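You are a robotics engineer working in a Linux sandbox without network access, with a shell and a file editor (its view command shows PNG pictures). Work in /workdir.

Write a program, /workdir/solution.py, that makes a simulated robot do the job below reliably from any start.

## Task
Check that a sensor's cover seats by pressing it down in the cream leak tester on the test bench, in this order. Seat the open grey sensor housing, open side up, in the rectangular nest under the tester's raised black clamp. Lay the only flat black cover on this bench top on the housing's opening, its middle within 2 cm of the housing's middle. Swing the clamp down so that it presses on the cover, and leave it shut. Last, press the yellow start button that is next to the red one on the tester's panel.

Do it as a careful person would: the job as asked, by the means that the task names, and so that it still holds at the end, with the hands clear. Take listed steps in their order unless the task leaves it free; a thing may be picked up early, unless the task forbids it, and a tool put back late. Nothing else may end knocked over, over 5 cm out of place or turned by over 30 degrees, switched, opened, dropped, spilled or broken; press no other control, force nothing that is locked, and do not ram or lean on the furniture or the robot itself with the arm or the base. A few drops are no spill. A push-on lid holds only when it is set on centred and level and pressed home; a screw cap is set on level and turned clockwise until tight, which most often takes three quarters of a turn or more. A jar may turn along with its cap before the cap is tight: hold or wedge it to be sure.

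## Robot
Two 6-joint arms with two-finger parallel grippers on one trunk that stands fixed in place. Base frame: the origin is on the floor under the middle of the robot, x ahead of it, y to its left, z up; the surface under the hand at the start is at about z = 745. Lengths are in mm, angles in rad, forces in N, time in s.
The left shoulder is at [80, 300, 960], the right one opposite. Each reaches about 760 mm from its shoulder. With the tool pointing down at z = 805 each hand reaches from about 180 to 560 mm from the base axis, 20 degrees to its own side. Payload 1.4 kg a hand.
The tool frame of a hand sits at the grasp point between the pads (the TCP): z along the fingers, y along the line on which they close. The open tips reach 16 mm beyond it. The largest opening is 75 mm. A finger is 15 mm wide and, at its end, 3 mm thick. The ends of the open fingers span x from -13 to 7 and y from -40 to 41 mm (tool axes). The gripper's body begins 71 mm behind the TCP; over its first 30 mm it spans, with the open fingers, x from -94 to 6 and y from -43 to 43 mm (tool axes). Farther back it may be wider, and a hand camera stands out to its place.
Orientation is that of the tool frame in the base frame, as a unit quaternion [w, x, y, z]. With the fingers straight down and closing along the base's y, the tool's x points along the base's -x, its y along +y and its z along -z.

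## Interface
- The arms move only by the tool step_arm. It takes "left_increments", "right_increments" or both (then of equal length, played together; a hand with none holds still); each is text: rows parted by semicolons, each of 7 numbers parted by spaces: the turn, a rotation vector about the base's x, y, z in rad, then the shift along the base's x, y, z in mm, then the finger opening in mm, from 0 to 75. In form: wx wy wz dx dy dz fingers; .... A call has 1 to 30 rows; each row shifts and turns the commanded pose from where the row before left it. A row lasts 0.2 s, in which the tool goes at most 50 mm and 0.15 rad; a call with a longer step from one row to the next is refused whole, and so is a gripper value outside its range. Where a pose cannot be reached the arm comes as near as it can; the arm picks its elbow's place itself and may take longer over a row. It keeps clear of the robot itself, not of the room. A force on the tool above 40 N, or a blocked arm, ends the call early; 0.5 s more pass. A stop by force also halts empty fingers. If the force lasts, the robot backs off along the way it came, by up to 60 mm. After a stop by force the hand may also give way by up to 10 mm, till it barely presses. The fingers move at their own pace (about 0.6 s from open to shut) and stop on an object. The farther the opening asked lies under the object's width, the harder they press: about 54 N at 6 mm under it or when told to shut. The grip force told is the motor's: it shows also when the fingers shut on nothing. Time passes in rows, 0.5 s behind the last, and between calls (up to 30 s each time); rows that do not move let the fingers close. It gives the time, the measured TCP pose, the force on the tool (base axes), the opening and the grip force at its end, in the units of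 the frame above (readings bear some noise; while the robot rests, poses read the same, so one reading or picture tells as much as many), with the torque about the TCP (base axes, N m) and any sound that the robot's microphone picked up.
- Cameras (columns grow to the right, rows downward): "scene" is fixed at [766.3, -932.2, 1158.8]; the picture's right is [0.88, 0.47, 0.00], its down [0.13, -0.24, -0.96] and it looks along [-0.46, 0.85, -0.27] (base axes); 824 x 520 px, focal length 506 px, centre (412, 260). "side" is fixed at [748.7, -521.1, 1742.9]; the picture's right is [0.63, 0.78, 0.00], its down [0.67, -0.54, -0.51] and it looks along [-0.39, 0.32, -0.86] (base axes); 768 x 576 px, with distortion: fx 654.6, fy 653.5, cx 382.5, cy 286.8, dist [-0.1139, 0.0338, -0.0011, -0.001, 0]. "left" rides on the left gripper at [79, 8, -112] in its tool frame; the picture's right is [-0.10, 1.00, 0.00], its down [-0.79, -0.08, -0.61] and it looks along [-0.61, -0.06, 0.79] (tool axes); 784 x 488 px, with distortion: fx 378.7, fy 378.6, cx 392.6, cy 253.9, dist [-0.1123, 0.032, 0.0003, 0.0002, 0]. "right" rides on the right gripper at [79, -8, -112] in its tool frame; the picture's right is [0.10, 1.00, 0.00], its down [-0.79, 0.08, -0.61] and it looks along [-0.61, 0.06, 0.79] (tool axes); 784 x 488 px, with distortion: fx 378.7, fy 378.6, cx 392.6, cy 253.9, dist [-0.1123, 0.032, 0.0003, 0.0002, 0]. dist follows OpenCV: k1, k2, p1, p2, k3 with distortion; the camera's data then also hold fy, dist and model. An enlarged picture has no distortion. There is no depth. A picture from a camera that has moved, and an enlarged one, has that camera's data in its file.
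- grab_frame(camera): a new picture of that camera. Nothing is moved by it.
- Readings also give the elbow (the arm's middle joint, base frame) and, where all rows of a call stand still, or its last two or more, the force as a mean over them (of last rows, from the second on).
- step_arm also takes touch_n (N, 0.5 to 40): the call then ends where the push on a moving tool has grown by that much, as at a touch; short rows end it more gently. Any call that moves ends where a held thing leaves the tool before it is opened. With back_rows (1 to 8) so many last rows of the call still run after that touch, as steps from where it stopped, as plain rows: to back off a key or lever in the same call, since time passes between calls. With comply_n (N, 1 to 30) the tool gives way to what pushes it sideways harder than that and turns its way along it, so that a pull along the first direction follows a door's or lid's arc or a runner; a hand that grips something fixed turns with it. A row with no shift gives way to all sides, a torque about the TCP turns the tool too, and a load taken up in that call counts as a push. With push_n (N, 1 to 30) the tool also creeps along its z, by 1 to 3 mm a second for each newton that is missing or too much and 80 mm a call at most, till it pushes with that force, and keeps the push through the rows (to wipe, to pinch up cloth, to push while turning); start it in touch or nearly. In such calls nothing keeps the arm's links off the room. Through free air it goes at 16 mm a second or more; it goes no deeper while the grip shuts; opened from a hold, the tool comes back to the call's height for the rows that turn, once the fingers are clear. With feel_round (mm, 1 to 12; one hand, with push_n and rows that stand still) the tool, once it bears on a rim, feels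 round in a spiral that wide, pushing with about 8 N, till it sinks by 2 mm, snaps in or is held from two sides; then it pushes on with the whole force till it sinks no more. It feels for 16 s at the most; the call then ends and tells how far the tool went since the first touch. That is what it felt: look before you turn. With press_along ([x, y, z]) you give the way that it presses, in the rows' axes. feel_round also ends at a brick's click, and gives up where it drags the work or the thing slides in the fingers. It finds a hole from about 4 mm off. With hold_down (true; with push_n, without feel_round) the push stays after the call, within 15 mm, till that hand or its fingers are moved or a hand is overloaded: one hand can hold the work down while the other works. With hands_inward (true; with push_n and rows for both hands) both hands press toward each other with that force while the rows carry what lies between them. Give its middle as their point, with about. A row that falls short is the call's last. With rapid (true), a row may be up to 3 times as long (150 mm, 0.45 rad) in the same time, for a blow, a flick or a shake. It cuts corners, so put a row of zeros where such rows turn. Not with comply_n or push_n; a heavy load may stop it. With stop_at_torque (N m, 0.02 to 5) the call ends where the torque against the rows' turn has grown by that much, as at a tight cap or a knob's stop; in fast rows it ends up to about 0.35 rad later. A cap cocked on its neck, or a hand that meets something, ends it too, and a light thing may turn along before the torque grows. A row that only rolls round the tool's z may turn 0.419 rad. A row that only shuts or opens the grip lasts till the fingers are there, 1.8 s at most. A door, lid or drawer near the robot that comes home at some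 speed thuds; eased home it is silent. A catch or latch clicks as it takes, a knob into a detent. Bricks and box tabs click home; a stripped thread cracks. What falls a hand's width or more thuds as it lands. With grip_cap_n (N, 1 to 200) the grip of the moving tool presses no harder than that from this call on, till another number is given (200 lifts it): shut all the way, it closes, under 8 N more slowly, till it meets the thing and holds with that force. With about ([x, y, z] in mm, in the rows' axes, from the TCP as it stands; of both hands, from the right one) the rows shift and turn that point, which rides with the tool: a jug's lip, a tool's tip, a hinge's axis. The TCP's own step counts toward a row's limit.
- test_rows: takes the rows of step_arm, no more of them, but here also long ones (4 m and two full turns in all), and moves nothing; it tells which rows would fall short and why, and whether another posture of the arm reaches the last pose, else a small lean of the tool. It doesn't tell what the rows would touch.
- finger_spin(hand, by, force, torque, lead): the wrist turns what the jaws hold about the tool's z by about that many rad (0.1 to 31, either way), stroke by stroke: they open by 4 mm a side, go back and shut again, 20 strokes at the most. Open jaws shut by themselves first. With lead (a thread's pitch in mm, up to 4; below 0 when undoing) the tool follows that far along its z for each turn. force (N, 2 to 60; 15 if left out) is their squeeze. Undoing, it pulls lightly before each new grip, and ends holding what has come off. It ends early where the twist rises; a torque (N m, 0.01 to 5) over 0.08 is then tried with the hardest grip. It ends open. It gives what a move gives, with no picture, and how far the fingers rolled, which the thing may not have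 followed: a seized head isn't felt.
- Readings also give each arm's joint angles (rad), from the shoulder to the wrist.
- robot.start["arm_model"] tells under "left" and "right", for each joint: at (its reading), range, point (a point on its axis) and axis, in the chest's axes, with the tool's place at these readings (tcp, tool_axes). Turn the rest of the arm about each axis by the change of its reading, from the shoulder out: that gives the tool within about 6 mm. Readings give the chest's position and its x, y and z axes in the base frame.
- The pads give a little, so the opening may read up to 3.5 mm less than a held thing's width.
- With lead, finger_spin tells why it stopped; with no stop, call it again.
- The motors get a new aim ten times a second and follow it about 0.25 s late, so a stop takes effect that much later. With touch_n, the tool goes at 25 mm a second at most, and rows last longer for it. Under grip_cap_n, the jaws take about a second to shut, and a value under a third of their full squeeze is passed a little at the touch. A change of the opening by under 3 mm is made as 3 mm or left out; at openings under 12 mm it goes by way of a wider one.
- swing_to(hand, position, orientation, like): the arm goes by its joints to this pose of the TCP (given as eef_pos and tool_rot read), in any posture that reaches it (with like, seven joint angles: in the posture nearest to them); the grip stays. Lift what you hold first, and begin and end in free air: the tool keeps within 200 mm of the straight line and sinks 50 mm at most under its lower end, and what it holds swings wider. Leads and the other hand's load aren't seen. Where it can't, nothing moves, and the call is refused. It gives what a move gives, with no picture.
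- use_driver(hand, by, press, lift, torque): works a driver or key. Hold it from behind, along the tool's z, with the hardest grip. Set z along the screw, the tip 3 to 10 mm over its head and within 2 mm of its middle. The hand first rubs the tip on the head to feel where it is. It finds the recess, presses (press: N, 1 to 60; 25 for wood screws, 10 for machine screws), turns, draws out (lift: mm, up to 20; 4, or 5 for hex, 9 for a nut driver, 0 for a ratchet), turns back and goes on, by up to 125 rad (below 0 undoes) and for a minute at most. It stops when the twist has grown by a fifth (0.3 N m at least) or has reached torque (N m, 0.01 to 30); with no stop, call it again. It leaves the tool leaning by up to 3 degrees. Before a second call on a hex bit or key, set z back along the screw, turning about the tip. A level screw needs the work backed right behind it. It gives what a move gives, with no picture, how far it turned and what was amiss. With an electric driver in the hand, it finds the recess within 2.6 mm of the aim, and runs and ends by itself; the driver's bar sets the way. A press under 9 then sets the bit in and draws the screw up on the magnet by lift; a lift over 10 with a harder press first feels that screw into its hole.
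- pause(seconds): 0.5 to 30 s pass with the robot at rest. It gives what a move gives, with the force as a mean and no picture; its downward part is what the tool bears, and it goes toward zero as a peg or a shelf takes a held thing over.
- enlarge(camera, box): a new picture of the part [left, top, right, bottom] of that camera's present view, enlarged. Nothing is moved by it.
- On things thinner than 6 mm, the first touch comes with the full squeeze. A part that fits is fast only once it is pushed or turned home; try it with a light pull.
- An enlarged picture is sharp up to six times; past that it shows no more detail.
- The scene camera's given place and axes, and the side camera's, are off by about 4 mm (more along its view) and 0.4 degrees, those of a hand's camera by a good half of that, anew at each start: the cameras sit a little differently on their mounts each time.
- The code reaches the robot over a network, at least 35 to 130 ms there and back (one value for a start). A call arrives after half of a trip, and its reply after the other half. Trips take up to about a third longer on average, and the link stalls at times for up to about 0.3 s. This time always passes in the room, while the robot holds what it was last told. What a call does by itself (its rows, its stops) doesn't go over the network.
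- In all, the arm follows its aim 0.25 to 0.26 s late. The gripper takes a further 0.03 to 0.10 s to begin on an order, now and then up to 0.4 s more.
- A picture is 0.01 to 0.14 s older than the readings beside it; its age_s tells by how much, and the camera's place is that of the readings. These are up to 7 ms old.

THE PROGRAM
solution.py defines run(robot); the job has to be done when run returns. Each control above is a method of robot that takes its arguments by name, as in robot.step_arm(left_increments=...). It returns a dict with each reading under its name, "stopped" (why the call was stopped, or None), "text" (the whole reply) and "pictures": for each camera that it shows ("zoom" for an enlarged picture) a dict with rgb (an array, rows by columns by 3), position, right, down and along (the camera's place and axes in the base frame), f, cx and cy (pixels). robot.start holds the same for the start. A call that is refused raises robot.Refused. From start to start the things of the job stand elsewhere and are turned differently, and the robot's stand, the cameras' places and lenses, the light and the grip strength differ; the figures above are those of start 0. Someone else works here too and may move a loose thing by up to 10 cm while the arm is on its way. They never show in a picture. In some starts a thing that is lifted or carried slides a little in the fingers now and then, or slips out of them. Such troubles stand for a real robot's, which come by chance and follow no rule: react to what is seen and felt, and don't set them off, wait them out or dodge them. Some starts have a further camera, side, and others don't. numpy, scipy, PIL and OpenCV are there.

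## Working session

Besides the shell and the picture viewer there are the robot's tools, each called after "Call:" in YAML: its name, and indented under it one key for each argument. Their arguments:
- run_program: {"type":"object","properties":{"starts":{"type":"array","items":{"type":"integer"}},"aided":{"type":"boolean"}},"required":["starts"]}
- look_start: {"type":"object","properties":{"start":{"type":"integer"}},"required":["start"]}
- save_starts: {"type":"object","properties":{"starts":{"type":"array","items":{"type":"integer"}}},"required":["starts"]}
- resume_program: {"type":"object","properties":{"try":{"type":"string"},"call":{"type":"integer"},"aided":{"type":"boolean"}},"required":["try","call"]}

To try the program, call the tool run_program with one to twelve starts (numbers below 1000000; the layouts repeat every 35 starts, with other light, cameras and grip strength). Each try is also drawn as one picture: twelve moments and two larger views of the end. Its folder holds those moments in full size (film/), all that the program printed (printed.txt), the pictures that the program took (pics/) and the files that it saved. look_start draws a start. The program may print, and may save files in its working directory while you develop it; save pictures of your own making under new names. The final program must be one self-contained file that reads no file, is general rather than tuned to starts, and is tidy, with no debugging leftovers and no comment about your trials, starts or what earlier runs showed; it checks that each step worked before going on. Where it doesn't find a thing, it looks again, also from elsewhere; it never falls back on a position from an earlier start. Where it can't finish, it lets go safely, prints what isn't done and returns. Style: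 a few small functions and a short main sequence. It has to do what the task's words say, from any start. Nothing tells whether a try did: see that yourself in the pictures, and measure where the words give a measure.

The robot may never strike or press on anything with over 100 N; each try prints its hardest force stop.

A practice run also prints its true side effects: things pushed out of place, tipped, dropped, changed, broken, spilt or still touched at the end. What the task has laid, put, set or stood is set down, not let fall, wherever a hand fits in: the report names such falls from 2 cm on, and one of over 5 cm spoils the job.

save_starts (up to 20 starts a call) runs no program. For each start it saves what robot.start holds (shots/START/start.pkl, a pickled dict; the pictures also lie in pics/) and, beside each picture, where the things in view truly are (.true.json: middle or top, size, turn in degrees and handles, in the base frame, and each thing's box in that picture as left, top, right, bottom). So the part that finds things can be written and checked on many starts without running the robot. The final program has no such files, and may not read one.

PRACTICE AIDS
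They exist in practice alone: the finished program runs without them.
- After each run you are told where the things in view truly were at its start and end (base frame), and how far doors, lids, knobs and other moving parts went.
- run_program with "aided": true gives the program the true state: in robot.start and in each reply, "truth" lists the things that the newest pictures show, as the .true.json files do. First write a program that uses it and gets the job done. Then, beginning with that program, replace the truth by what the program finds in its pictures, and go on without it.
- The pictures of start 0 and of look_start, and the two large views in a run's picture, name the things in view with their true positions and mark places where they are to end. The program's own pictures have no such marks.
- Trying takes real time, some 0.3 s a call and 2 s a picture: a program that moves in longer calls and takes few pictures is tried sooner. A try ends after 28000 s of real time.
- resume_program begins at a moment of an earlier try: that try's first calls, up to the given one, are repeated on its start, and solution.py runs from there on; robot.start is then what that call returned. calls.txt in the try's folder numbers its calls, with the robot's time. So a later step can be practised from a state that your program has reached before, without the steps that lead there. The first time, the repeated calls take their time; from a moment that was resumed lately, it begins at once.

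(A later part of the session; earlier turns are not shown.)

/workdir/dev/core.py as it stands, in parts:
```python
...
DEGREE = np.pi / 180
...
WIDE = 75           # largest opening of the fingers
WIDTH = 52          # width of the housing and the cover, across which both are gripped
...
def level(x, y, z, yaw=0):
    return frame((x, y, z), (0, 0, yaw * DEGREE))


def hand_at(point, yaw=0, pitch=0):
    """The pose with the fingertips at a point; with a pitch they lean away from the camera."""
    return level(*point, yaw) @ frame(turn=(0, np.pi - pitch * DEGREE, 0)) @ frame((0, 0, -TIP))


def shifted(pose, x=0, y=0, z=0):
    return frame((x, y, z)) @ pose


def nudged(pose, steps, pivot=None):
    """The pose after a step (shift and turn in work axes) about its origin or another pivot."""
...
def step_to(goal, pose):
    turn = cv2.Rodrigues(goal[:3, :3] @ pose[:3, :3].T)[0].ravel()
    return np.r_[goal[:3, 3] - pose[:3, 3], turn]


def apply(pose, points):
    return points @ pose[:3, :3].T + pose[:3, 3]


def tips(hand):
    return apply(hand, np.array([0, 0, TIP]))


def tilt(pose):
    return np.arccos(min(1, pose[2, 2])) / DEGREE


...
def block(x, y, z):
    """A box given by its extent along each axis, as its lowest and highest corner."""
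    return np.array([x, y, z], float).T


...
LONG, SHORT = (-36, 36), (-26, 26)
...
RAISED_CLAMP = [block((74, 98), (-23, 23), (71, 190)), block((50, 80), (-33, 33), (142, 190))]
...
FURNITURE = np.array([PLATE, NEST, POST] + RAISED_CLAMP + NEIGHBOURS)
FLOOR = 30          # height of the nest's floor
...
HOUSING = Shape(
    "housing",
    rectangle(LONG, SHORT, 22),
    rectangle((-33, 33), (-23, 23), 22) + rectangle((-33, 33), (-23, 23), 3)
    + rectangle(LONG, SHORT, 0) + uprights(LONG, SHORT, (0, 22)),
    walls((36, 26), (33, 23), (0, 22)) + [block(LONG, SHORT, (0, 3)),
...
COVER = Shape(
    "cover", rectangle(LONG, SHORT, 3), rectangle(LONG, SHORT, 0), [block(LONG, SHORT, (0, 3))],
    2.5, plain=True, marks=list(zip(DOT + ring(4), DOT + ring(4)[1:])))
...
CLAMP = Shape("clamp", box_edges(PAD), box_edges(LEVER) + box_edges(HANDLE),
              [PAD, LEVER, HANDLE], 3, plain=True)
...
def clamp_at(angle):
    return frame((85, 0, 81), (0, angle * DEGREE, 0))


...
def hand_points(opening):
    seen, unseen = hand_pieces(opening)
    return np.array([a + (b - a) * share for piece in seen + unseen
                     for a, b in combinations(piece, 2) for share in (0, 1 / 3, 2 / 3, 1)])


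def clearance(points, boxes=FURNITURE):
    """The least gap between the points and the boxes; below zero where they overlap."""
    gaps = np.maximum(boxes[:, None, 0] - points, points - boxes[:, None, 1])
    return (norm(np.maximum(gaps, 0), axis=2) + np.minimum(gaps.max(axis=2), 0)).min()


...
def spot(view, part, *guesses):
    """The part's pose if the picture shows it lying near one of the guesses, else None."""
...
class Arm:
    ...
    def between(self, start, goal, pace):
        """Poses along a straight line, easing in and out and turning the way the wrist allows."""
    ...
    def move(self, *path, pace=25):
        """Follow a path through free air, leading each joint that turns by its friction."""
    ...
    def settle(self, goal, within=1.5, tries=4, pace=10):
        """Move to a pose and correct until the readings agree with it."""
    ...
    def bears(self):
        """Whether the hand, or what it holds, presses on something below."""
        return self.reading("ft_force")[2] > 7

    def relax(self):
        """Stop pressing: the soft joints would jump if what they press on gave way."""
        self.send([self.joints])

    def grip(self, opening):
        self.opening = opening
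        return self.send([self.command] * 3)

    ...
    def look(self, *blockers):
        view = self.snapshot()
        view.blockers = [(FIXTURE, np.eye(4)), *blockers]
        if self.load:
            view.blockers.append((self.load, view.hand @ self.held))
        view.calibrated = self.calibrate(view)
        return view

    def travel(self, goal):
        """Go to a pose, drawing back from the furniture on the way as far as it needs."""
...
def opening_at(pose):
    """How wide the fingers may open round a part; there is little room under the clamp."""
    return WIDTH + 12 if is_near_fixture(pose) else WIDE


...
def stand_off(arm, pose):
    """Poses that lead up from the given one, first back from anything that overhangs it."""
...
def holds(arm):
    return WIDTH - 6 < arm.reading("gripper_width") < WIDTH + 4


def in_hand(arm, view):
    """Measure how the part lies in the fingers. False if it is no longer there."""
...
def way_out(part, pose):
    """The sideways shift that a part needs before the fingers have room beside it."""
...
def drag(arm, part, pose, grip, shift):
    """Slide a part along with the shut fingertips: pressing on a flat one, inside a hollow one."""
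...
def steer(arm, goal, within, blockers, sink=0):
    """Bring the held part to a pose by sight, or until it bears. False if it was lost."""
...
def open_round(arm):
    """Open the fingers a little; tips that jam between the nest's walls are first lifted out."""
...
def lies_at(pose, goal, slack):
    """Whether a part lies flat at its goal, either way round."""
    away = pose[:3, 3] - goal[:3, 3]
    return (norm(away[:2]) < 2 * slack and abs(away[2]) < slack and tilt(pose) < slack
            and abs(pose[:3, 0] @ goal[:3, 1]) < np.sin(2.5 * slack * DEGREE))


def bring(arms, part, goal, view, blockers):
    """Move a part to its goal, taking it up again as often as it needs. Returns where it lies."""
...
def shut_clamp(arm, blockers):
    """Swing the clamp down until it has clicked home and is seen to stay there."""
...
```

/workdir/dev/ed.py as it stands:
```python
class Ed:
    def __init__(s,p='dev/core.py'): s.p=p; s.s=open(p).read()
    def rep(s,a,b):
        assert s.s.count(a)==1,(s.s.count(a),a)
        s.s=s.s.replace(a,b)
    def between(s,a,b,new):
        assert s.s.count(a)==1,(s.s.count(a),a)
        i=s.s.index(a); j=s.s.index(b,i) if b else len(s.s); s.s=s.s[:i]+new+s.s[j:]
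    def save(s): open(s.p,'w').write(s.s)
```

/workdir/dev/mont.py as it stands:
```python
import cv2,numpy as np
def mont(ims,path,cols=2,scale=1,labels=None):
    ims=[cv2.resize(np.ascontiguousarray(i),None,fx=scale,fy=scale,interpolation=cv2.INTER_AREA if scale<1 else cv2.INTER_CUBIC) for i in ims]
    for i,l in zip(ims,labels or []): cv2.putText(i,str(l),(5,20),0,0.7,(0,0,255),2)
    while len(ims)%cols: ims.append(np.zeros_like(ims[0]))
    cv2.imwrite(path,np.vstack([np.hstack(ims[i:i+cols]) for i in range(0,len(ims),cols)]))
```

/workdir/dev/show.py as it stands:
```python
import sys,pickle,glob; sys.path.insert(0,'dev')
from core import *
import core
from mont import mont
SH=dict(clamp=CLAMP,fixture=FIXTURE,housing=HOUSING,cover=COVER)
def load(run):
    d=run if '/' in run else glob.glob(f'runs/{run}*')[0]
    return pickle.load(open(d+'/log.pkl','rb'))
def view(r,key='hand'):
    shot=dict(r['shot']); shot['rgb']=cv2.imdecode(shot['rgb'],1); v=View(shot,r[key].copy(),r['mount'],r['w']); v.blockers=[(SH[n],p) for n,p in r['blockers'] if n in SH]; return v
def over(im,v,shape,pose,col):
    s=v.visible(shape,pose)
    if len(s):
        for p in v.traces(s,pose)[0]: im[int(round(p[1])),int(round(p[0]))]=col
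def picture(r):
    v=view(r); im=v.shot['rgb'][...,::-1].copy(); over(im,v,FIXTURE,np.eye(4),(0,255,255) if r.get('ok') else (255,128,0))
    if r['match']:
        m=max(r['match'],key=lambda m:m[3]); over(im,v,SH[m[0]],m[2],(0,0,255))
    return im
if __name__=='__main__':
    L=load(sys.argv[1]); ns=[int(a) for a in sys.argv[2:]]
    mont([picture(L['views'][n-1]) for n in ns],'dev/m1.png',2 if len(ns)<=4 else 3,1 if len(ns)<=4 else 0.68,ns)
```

```bash
cd /workdir && for s in 54 51 49; do awk '/>> drag/{f=1} f{print} /<< drag/{f=0}' runs/026_start$s/trace.txt | cut -c1-135 | head -48; echo; done; python3 dev/show.py 026_start54 25 27 35 36
```

```text
>> drag right cover (-108.2 -91.6 15.7 | yaw -41.0 tilt 18.2) (-0.0 0.0 17.0 | yaw -0.0 tilt 0.0) [-12.7 -14.7  -0. ]
     move r 2 (-113.4 -92.3 63.8 | yaw -41.0 tilt 18.2) err [1.2 1.6 1. ] 0.5 F [-4. -1. -0.] w 0.0 t 213.4
     move r 1 (-113.4 -92.3 58.8 | yaw -41.0 tilt 18.2) err [-1.5  0.2 -0.9] 0.3 F [1. 0. 0.] w 0.0 t 214.7
     move r 1 (-113.4 -92.3 29.8 | yaw -41.0 tilt 18.2) err [-0.1 -0.7 -6.2] 0.2 F [-1. -0.  6.] w 0.0 t 216.9
     move r 1 (-113.4 -92.3 29.8 | yaw -41.0 tilt 18.2) err [-0.1 -0.6 -5.5] 0.2 F [-4. -2. 10.] w 0.0 t 218.2
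     push [-108.7  -93.3   20. ] err [-11.8 -11.7   0.4] [-2.4  2.  -0.4] F [1. 2. 6.] lag [-0.6  1.1  1.3  0.9  1.8 -0.9] t 220.2
     push [-133.3 -114.5    8.4] err [11.7  8.4 11.6] [ 1.6 -2.3  0.3] F [0. 1. 1.] lag [-0.1  0.   0.2  0.6  0.7 -0.5] t 222.3
     move r 1 (-137.2 -114.7 48.8 | yaw -41.3 tilt 16.0) err [ 1.9 -0.4  2.6] 0.4 F [-0. -1. -2.] w 0.0 t 225.1
     move r 1 (-137.2 -114.7 48.8 | yaw -41.3 tilt 16.0) err [ 1.2 -0.3  0.6] 0.3 F [-1. -0. -3.] w 0.0 t 226.4
<< drag -> None 29.8s
>> drag right cover (-117.4 -101.1 11.8 | yaw -51.3 tilt 25.3) (-0.0 0.0 17.0 | yaw -0.0 tilt 0.0) [-14.1 -11.3  -0. ]
     move r 2 (-122.9 -105.9 59.2 | yaw -51.3 tilt 25.3) err [-0.  -0.4 -0.7] 0.1 F [ 1. -1.  2.] w 0.0 t 306.9
     move r 1 (-122.9 -105.9 54.2 | yaw -51.3 tilt 25.3) err [1.8 0.5 0.7] 0.3 F [-0.  0.  2.] w 0.0 t 308.1
     move r 1 (-122.9 -105.9 54.2 | yaw -51.3 tilt 25.3) err [2.1 0.2 1.7] 0.4 F [-3.  0.  2.] w 0.0 t 309.3
     move r 1 (-122.9 -105.9 54.2 | yaw -51.3 tilt 25.3) err [-0.8  0.1  1.2] 0.4 F [-6.  0.  1.] w 0.0 t 310.6
     move r 1 (-122.9 -105.9 25.2 | yaw -51.3 tilt 25.3) err [ 0.9 -1.1 -6.5] 0.4 F [-2. -2.  7.] w 0.0 t 312.8
     push [-124.6 -106.6   14.2] err [-7.7 -4.6  3.3] [-1.2  1.4  0. ] F [3. 1. 1.] lag [-0.2  0.2  0.3  1.9  1.2 -0.8] t 314.9
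     push [-144.3 -115.2    8.2] err [11.1  3.4  8.9] [ 0.9 -2.2 -0. ] F [ 3.  1. -2.] lag [-0.1 -0.6 -0.5  1.1  0.4 -0.3] t 316.5
     move r 1 (-148.2 -118.8 48.1 | yaw -51.6 tilt 23.6) err [3.3 0.5 3. ] 0.5 F [-1.  0. -2.] w 0.0 t 319.4
     move r 1 (-148.2 -118.8 48.1 | yaw -51.6 tilt 23.6) err [-1.6 -0.3 -1.4] 0.3 F [-0.  0. -1.] w 0.0 t 320.6
<< drag -> None 27.2s

>> drag right cover (-117.0 -76.8 11.9 | yaw 122.8 tilt 20.1) (0.0 -0.0 17.0 | yaw 180.0 tilt 0.0) [-16.1 -10.4   0. ]
     move r 2 (-122.8 -76.3 59.8 | yaw -57.2 tilt 20.1) err [1.7 0.8 0.6] 0.4 F [-2. -0.  2.] w 0.0 t 274.0
     move r 1 (-122.8 -76.3 54.8 | yaw -57.2 tilt 20.1) err [-0.6 -1.1 -0.3] 0.3 F [-4.  0.  2.] w 0.0 t 275.2
     move r 1 (-122.8 -76.3 25.8 | yaw -57.2 tilt 20.1) err [-0.7 -0.2 -7.7] 0.5 F [-2. -1.  9.] w 0.0 t 277.4
     push [-116.5  -78.4   18.8] err [-15.4  -8.    0. ] [-1.8  3.  -0. ] F [4. 1. 4.] lag [-0.5  0.5  1.1  2.3  1.4 -1.1] t 279.3
     push [-150.8  -94.3    7.8] err [17.1  6.9 10.4] [ 1.5 -3.5 -0. ] F [ 3.  2. -1.] lag [-0.1 -0.3  0.1  0.5  0.3 -0.3] t 281.3
     move r 1 (-155.7 -93.6 47.5 | yaw -57.6 tilt 16.8) err [1.3 0.1 1.8] 0.2 F [-0.  0. -2.] w 0.0 t 284.0
<< drag -> None 24.7s
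>> drag right cover (-126.5 -84.2 1.1 | yaw 111.3 tilt 0.8) (0.0 -0.0 17.0 | yaw 180.0 tilt 0.0) [-12.1  -4.7   0. ]
     move r 2 (-126.3 -84.3 50.1 | yaw -68.7 tilt 0.8) err [ 0.7 -0.3  0. ] 0.2 F [-4.  0.  0.] w 0.0 t 304.7
     move r 1 (-126.3 -84.3 45.1 | yaw -68.7 tilt 0.8) err [-1.8 -0.4 -0.9] 0.1 F [-4. -1.  2.] w 0.0 t 305.9
     move r 1 (-126.3 -84.3 45.1 | yaw -68.7 tilt 0.8) err [-3.  -0.1 -0.5] 0.3 F [1. 1. 1.] w 0.0 t 307.0
     move r 1 (-126.3 -84.3 45.1 | yaw -68.7 tilt 0.8) err [0.8 0.1 2.4] 0.1 F [2. 0. 0.] w 0.0 t 308.2
     move r 1 (-126.3 -84.3 45.1 | yaw -68.7 tilt 0.8) err [1.3 0.2 2.4] 0.2 F [0. 0. 1.] w 0.0 t 309.3
     move r 1 (-126.3 -84.3 16.1 | yaw -68.7 tilt 0.8) err [-1.2  0.  -5.7] 0.3 F [-2. -1.  5.] w 0.0 t 311.5
     move r 1 (-126.3 -84.3 16.1 | yaw -68.7 tilt 0.8) err [-1.6 -0.2 -5.4] 0.3 F [-3. -1.  9.] w 0.0 t 312.6
     push [-125.7  -85.1    5.5] err [-10.8  -3.4   0.1] [-0.9  1.6  0.2] F [4. 0. 8.] lag [-0.1  1.3  1.9 -0.5  0.9 -0.4] t 314.4
     push [-127.1  -85.2    6. ] err [-9.2 -3.3 -0.4] [-0.9  2.5  0. ] F [ 2. -0.  5.] lag [-0.1  1.6  1.6  2.1  1.7 -0.5] t 315.9
     push [-134.2  -86.8    5.9] err [-2.5 -1.8 -0.4] [-0.4  0.9 -0. ] F [0. 0. 5.] lag [-0.2  1.8  1.2  3.1  2.1 -0.6] t 317.5
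     push [-140.4  -89.6    5.5] err [3.2 0.8 0. ] [ 0.2 -0.7  0.1] F [2. 1. 6.] lag [-0.2  1.8  1.1  2.5  2.  -0.6] t 318.9
     move r 1 (-138.3 -88.8 47.9 | yaw -68.9 tilt 1.0) err [ 1.  -0.3  2.2] 0.5 F [ 4.  1. -4.] w 0.0 t 321.1
<< drag -> None 36.1s
>> drag right cover (-60.8 0.9 33.4 | yaw -89.8 tilt 17.4) (0.0 -0.0 17.0 | yaw 180.0 tilt 0.0) [-19.1  -0.1  -0. ]
     move r 2 (-65.9 1.2 81.6 | yaw 90.2 tilt 17.4) err [ 0.1  0.4 -1.1] 0.7 F [0. 0. 3.] w 0.0 t 412.5
     move r 1 (-65.9 1.2 76.6 | yaw 90.2 tilt 17.4) err [-0.1 -0.5  0.4] 0.5 F [ 1. -1.  2.] w 0.0 t 413.7
     move r 1 (-65.9 1.2 47.6 | yaw 90.2 tilt 17.4) err [ 0.7 -0.  -4.1] 0.6 F [-3. -2.  5.] w 0.0 t 415.4
     move r 1 (-65.9 1.2 47.6 | yaw 90.2 tilt 17.4) err [ 0.3  1.6 -3.7] 0.6 F [-7. -2.  6.] w 0.0 t 416.6
     move r 1 (-65.9 1.2 47.6 | yaw 90.2 tilt 17.4) err [ 0.   0.5 -3.5] 0.6 F [-7. -2.  7.] w 0.0 t 417.8
     push [-62.8   2.9  35.9] err [-16.6  -2.5   0.3] [-0.5  3.1 -0.1] F [4. 2. 4.] lag [ 0.1  0.9  1.6  1.2 -2.4  0.6] t 419.7
     push [-78.3   3.1  32.1] err [-1.7 -2.6  3.8] [-0.8  0.5 -0.3] F [4. 2. 2.] lag [ 0.1  0.5  1.1  2.9 -1.9  0.7] t 421.7
     move r 1 (-81.7 2.0 73.8 | yaw 90.0 tilt 18.3) err [ 1.2 -0.7  3.5] 0.5 F [ 1. -1. -2.] w 0.0 t 424.0
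     move r 1 (-81.7 2.0 73.8 | yaw 90.0 tilt 18.3) err [-0.5 -1.2 -2.6] 0.2 F [ 2.  2. -1.] w 0.0 t 425.1
<< drag -> None 29.8s
>> drag right cover (-63.7 1.0 32.6 | yaw -89.9 tilt 16.9) (0.0 -0.0 17.0 | yaw 180.0 tilt 0.0) [-19.1  -0.   -0. ]
     move r 2 (-68.7 1.4 80.8 | yaw 90.1 tilt 16.9) err [-1.6  0.  -2.9] 0.3 F [0. 0. 2.] w 0.0 t 441.2
     move r 1 (-68.7 1.4 75.8 | yaw 90.1 tilt 16.9) err [-0.6  0.7 -0.5] 0.4 F [ 0. -0.  2.] w 0.0 t 442.3
     move r 1 (-68.7 1.4 46.8 | yaw 90.1 tilt 16.9) err [ 0.9  0.8 -5. ] 0.4 F [-0.  1.  6.] w 0.0 t 444.1
     move r 1 (-68.7 1.4 46.8 | yaw 90.1 tilt 16.9) err [ 0.6  1.9 -4.3] 0.8 F [-6. -3.  8.] w 0.0 t 445.3
     push [-65.6   1.3  36. ] err [-17.2  -2.3   0.2] [-0.1  3.4 -0.1] F [3. 2. 4.] lag [ 0.1  0.7  1.7  1.2 -2.3  0.7] t 447.2
     push [-88.2   0.2  29.1] err [ 4.2 -1.1  6.6] [-0.6 -0.8 -0.4] F [5. 2. 1.] lag [ 0.1  0.3  0.9  2.  -1.3  0.8] t 449.2
     move r 1 (-91.6 0.3 70.4 | yaw 90.2 tilt 16.6) err [1.5 0.3 4.1] 0.6 F [-0.  0. -3.] w 0.0 t 451.5
     move r 1 (-91.6 0.3 70.4 | yaw 90.2 tilt 16.6) err [-0.5 -0.6 -0.8] 0.1 F [ 0. -1. -3.] w 0.0 t 452.6
<< drag -> None 27.4s
>> drag right cover (-66.5 1.7 23.0 | yaw -89.7 tilt 1.0) (0.0 -0.0 17.0 | yaw 180.0 tilt 0.0) [-17.   -0.1  -0. ]
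     move r 2 (-66.2 1.9 72.0 | yaw 90.3 tilt 1.0) err [-1.  -0.2 -1.7] 0.4 F [-5. -2.  0.] w 0.0 t 469.4
     move r 1 (-66.2 1.9 67.0 | yaw 90.3 tilt 1.0) err [-1.8  0.1 -2.9] 0.5 F [-1.  0.  1.] w 0.0 t 470.5
     move r 1 (-66.2 1.9 67.0 | yaw 90.3 tilt 1.0) err [2.1 0.8 3.4] 0.7 F [-3. -1.  1.] w 0.0 t 471.7
     move r 1 (-66.2 1.9 67.0 | yaw 90.3 tilt 1.0) err [1.6 0.8 2.9] 0.5 F [-4. -0.  0.] w 0.0 t 472.9

>> drag right cover (-73.5 0.9 24.0 | yaw -90.3 tilt 0.8) (0.0 -0.0 17.0 | yaw 180.0 tilt 0.0) [-9.  0. -0.]
     move r 2 (-73.5 1.1 73.0 | yaw 89.7 tilt 0.8) err [-0.5 -1.  -2. ] 0.8 F [0. 0. 1.] w 0.0 t 278.0
     move r 1 (-73.5 1.1 68.0 | yaw 89.7 tilt 0.8) err [ 0.2 -0.5  1.3] 0.2 F [2. 1. 2.] w 0.0 t 279.2
     move r 1 (-73.5 1.1 39.0 | yaw 89.7 tilt 0.8) err [-1.2 -0.9 -5.1] 0.5 F [ 2. -0.  3.] w 0.0 t 281.0
     move r 1 (-73.5 1.1 39.0 | yaw 89.7 tilt 0.8) err [-1.   0.2 -3.8] 0.5 F [2. 0. 6.] w 0.0 t 282.2
     move r 1 (-73.5 1.1 39.0 | yaw 89.7 tilt 0.8) err [-1.   1.1 -4.1] 0.7 F [3. 2. 7.] w 0.0 t 283.4
     push [-73.1   1.4  26.9] err [-7.8 -1.5  0.1] [-0.5  1.5 -0.3] F [5. 2. 7.] lag [ 0.   1.6  1.5 -0.2 -0.9  0.1] t 285.0
     push [-74.    1.5  27.2] err [-6.9 -1.6 -0.1] [-0.5  1.6 -0.2] F [2. 1. 5.] lag [ 0.2  1.7  1.4  1.4 -1.1  0.5] t 286.4
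     push [-78.4   0.3  26.8] err [-2.7 -0.5  0.2] [-0.1  0.7 -0.1] F [-0.  0.  5.] lag [ 0.2  1.7  1.4  2.1 -1.3  0.6] t 287.8
     push [-81.8  -0.   26.7] err [ 0.5 -0.2  0.3] [ 0.1  0.  -0.1] F [2. 1. 6.] lag [ 0.1  1.7  1.3  2.2 -1.5  0.5] t 288.9
     move r 1 (-80.3 -1.6 69.3 | yaw 89.5 tilt 1.5) err [ 2.4 -0.1  5. ] 0.9 F [ 2. -1. -2.] w 0.0 t 291.4
     move r 1 (-80.3 -1.6 69.3 | yaw 89.5 tilt 1.5) err [-0.2 -2.1 -2.7] 0.2 F [ 1.  0. -2.] w 0.0 t 292.6
     move r 1 (-80.3 -1.6 69.3 | yaw 89.5 tilt 1.5) err [-1.8 -0.9 -2.6] 0.5 F [ 5.  4. -1.] w 0.0 t 293.8
     move r 1 (-80.3 -1.6 69.3 | yaw 89.5 tilt 1.5) err [-0.2 -1.1 -1.5] 0.2 F [-1. -0. -1.] w 0.0 t 294.9
<< drag -> None 37.6s
```

View /workdir/dev/m1.png

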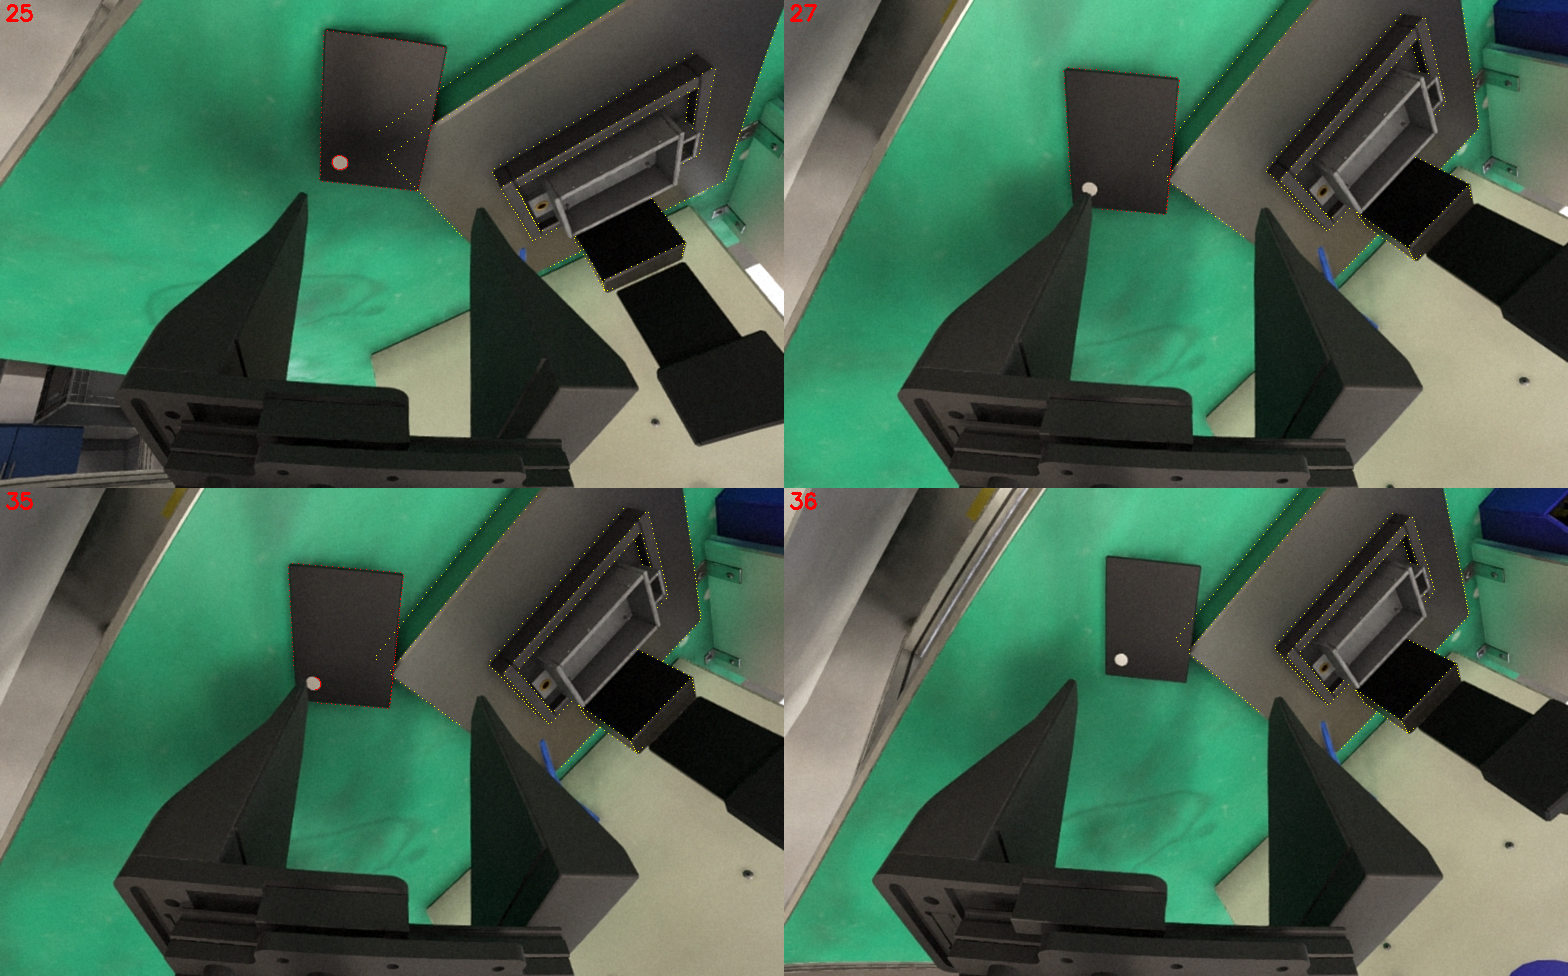

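```bash
cd /workdir && cat > /tmp/e4.py <<'EOF'
import sys; sys.path.insert(0,'dev')
from ed import Ed
e = Ed()
e.between('def way_out(part, pose):','def drag(arm, part','''def way_out(part, pose):
    """The sideways shift that a part needs before the fingers have room beside it."""
    space = np.array(list(product((-14, 0, 14), (-39, -32, 32, 39), [9 if part.plain else 16])))
    space, side = apply(pose, space), np.r_[pose[:2, 1], 0]
    boxes = np.array([*FURNITURE] + [SEATED_HOUSING] * (part is COVER))
    free = [far for far in range(-30, 31, 2) if clearance(space + far * side, boxes) > 0]
    far = min(free, key=abs, default=0)
    return (far + 5 * np.sign(far)) * side


''')
e.rep('''FLOOR = 30          # height of the nest's floor
''','''FLOOR = 30          # height of the nest's floor
SEATED_HOUSING = block(SHORT, LONG, (FLOOR, FLOOR + 22))
''')
e.between('def take(arm, part','def steer(arm','''def close_in(arm, part, pose, grip, blockers):
    """Lower the open fingers round a part by sight. False if they cannot get there."""
    sink = 4 if part.plain and pose[2, 3] < FLOOR + 12 else 0   # a thin part is taken off its support
    for within in (3.5, 4.5, 7):
        arm.settle(shifted(pose @ grip, z=-sink), 2, 3, pace=8)
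        view = arm.look(*blockers)
        pose = spot(view, part, pose)
        if pose is None:
            return False
        miss = step_to(pose @ grip, view.hand)[:3]
        strictness = 1 if not sink else 0.5 if arm.bears() else 1.5
        if norm(miss * (0.7, 0.7, strictness)) < within:
            if sink and tilt(pose) > 10:        # the lower finger has to follow the slope
                arm.grip(WIDTH + 4)
                arm.move(shifted(pose @ grip, z=-sink), pace=8)
            return True
        if arm.bears() and miss[2] < -10:       # a finger stands on something
            return False
    return False


def take(arm, part, pose, grip, blockers):
    """Grip a part, looking at it again at each stage of the way down."""
    def above():
        return pose @ level(0, 0, part.height + 8 - tips(grip)[2]) @ grip

    arm.opening = opening_at(pose)
    arm.travel(shifted(stand_off(arm, above())[1], *50 * pose[:2, 2]))
    pose = spot(arm.look(*blockers), part, pose)
    if pose is None:
        return False
    shift = way_out(part, pose)
    if shift.any():
        drag(arm, part, pose, grip, shift)
        return False
    arm.move(stand_off(arm, above())[0], above(), pace=20)
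    pose = spot(arm.look(*blockers), part, pose)
    if pose is None or not (arm.settle(above(), 2) and close_in(arm, part, pose, grip, blockers)):
        return False
    arm.grip(WIDTH - 12)
    arm.load, arm.held = part, inv(grip)
    if holds(arm):
        arm.move(shifted(arm.pose, z=15), pace=8)
    return in_hand(arm, arm.look(*blockers))


''')
e.between('def let_go(arm, part):','def lies_at(','''def lean_clear(arm, part, rise):
    """Lean the hand back about its fingertips until it can rise past the clamp. Returns its pose."""
    start, points = arm.pose, hand_points(arm.opening)
    pivot = tips(start) + (arm.opening / 2 * part.plain, 0, 0)
    for lean in (0, 6, 9, 12):
        pose = nudged(start, np.array([0, 0, 0, 0, -lean * DEGREE, 0]), pivot)
        if clearance(apply(shifted(pose, z=rise), points), np.array(RAISED_CLAMP)) > 4:
            break
    if lean:
        arm.move(pose, pace=6)
    return pose


def let_go(arm, part):
    """Open the fingers, lift them over the part and draw back."""
    rise = part.height + 8 - tips(inv(arm.held))[2] if arm.load else 15
    arm.relax()
    if arm.load:
        open_round(arm)
    arm.load = None
    clear = shifted(lean_clear(arm, part, rise), z=rise)
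    arm.settle(clear, 2, 3, pace=6)
    arm.move(*stand_off(arm, clear), pace=15)
    arm.grip(WIDE)


''')
e.rep('''        housing = bring(arms, HOUSING, level(0, 0, FLOOR, 90), overview, [])
        to_do.pop(0)
        bring(arms, COVER, housing @ level(0, 0, HOUSING.height), overview, [(HOUSING, housing)])
''','''        housing = bring(arms, HOUSING, level(-SHY, 0, FLOOR, 90), overview, [])
        to_do.pop(0)
        bring(arms, COVER, shifted(housing, -SHY, 0, HOUSING.height), overview, [(HOUSING, housing)])
''')
e.rep('''CARRY_HEIGHT = 46
''','''CARRY_HEIGHT = 46
SHY = 1             # parts are set down this far short, as the hand nearly touches the raised clamp
''')
e.save()
EOF
python3 /tmp/e4.py; awk 'length>100 {print NR": "length}' dev/core.py; python3 - <<'EOF'
import sys; sys.path.insert(0,'/workdir/dev')
from core import *
# lean chosen, and least gap to the true pad along the lean, by the hand's x
PADPTS=None
inv_c=inv(clamp_at(85))
for part,z,rise in ((COVER,53,10),(HOUSING,43,17)):
  for yaw in (90,-90):
    for x in (-4,-1,2,5,7):
        start=hand_at((x,0,z),yaw); points=hand_points(60)
        pivot=tips(start)+(30*part.plain,0,0)
        for lean in (0,6,9,12):
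            pose=nudged(start,np.array([0,0,0,0,-lean*DEGREE,0]),pivot)
            if clearance(apply(shifted(pose,z=rise),points),np.array(RAISED_CLAMP))>4: break
        path=[nudged(start,np.array([0,0,0,0,-a*DEGREE,0]),pivot) for a in np.linspace(0,lean,8)]+[shifted(pose,z=r) for r in np.linspace(0,rise,8)]
        print(part.name,yaw,x,lean,np.round([clearance(apply(inv_c@p,points),CLAMP.solids) for p in path],0))
EOF
```

```text
949: 102
1040: 101
1185: 101
cover 90 -4 6 [ 3.  4.  5.  7.  8.  9. 10. 12. 12. 12. 11. 11. 11. 11. 11. 11.]
cover 90 -1 6 [3. 2. 3. 4. 5. 6. 7. 9. 9. 9. 8. 8. 8. 8. 8. 8.]
cover 90 2 9 [ 3.  2.  2.  3.  4.  6.  8. 10. 10. 10. 10. 10.  9.  9.  9.  9.]
cover 90 5 12 [ 3.  2.  1.  2.  4.  7.  9. 12. 12. 12. 11. 11. 11. 10. 10. 10.]
cover 90 7 12 [ 1.  2.  1.  1.  2.  5.  7. 10. 10. 10.  9.  9.  9.  8.  8.  8.]
cover -90 -4 6 [ 4.  5.  6.  7.  8.  9. 10. 12. 12. 12. 11. 11. 11. 11. 11. 11.]
cover -90 -1 6 [4. 3. 3. 4. 5. 6. 8. 9. 9. 9. 9. 8. 8. 8. 8. 8.]
cover -90 2 9 [ 4.  3.  2.  3.  5.  6.  8. 10. 10. 10. 10. 10.  9.  9.  9.  9.]
cover -90 5 12 [ 3.  3.  2.  2.  4.  7.  9. 12. 12. 12. 11. 11. 11. 11. 10. 10.]
cover -90 7 12 [ 1.  3.  2.  2.  2.  5.  7. 10. 10. 10. 10.  9.  9.  9.  8.  8.]
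housing 90 -4 6 [12. 12. 12. 12. 12. 13. 13. 14. 14. 13. 12. 12. 12. 11. 11. 11.]
housing 90 -1 6 [ 9. 11. 11. 11. 11. 11. 11. 11. 11. 10.  9.  9.  9.  8.  8.  8.]
housing 90 2 9 [ 6.  9. 10.  9.  9. 10. 11. 12. 12. 11. 11. 10. 10. 10.  9.  9.]
housing 90 5 12 [ 3.  6.  9.  8.  8.  9. 11. 13. 13. 13. 12. 12. 11. 11. 10. 10.]
housing 90 7 12 [ 1.  4.  7.  8.  7.  7.  9. 11. 11. 11. 10. 10.  9.  9.  8.  8.]
housing -90 -4 6 [12. 13. 13. 13. 13. 13. 14. 14. 14. 13. 12. 12. 12. 11. 11. 11.]
housing -90 -1 6 [ 9. 11. 12. 12. 11. 11. 12. 12. 12. 11.  9.  9.  9.  8.  8.  8.]
housing -90 2 9 [ 6.  9. 11. 10. 10. 10. 11. 12. 12. 11. 11. 11. 10. 10.  9.  9.]
housing -90 5 12 [ 3.  6.  9.  9.  9.  9. 11. 13. 13. 13. 13. 12. 11. 11. 10. 10.]
housing -90 7 12 [ 1.  4.  7.  9.  8.  8.  9. 11. 11. 11. 11. 10.  9.  9.  8.  8.]
```

```bash
cd /workdir && python3 - <<'EOF'
import sys; sys.path.insert(0,'dev')
from ed import Ed
e=Ed()
e.rep('''    sink = 4 if part.plain and pose[2, 3] < FLOOR + 12 else 0   # a thin part is taken off its support
''','''    sink = 4 if part.plain and pose[2, 3] < FLOOR + 12 else 0   # the tips slide on the support
''')
e.rep('''"""Lean the hand back about its fingertips until it can rise past the clamp. Returns its pose."""''','''"""Lean the hand back about its tips until it can rise past the clamp. Returns its pose."""''')
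e.rep('''        bring(arms, COVER, shifted(housing, -SHY, 0, HOUSING.height), overview, [(HOUSING, housing)])
        to_do.pop(0)
        shut_clamp(right, [(HOUSING, housing)])
''','''        seated = [(HOUSING, housing)]
        bring(arms, COVER, shifted(housing, x=-SHY, z=HOUSING.height), overview, seated)
        to_do.pop(0)
        shut_clamp(right, seated)
''')
e.save()
EOF
awk 'length>100 {print NR": "length}' dev/core.py; cat dev/core.py dev/debug.py dev/inject.py > solution.py && python3 -c "import solution"
```

```text
(no output)
```

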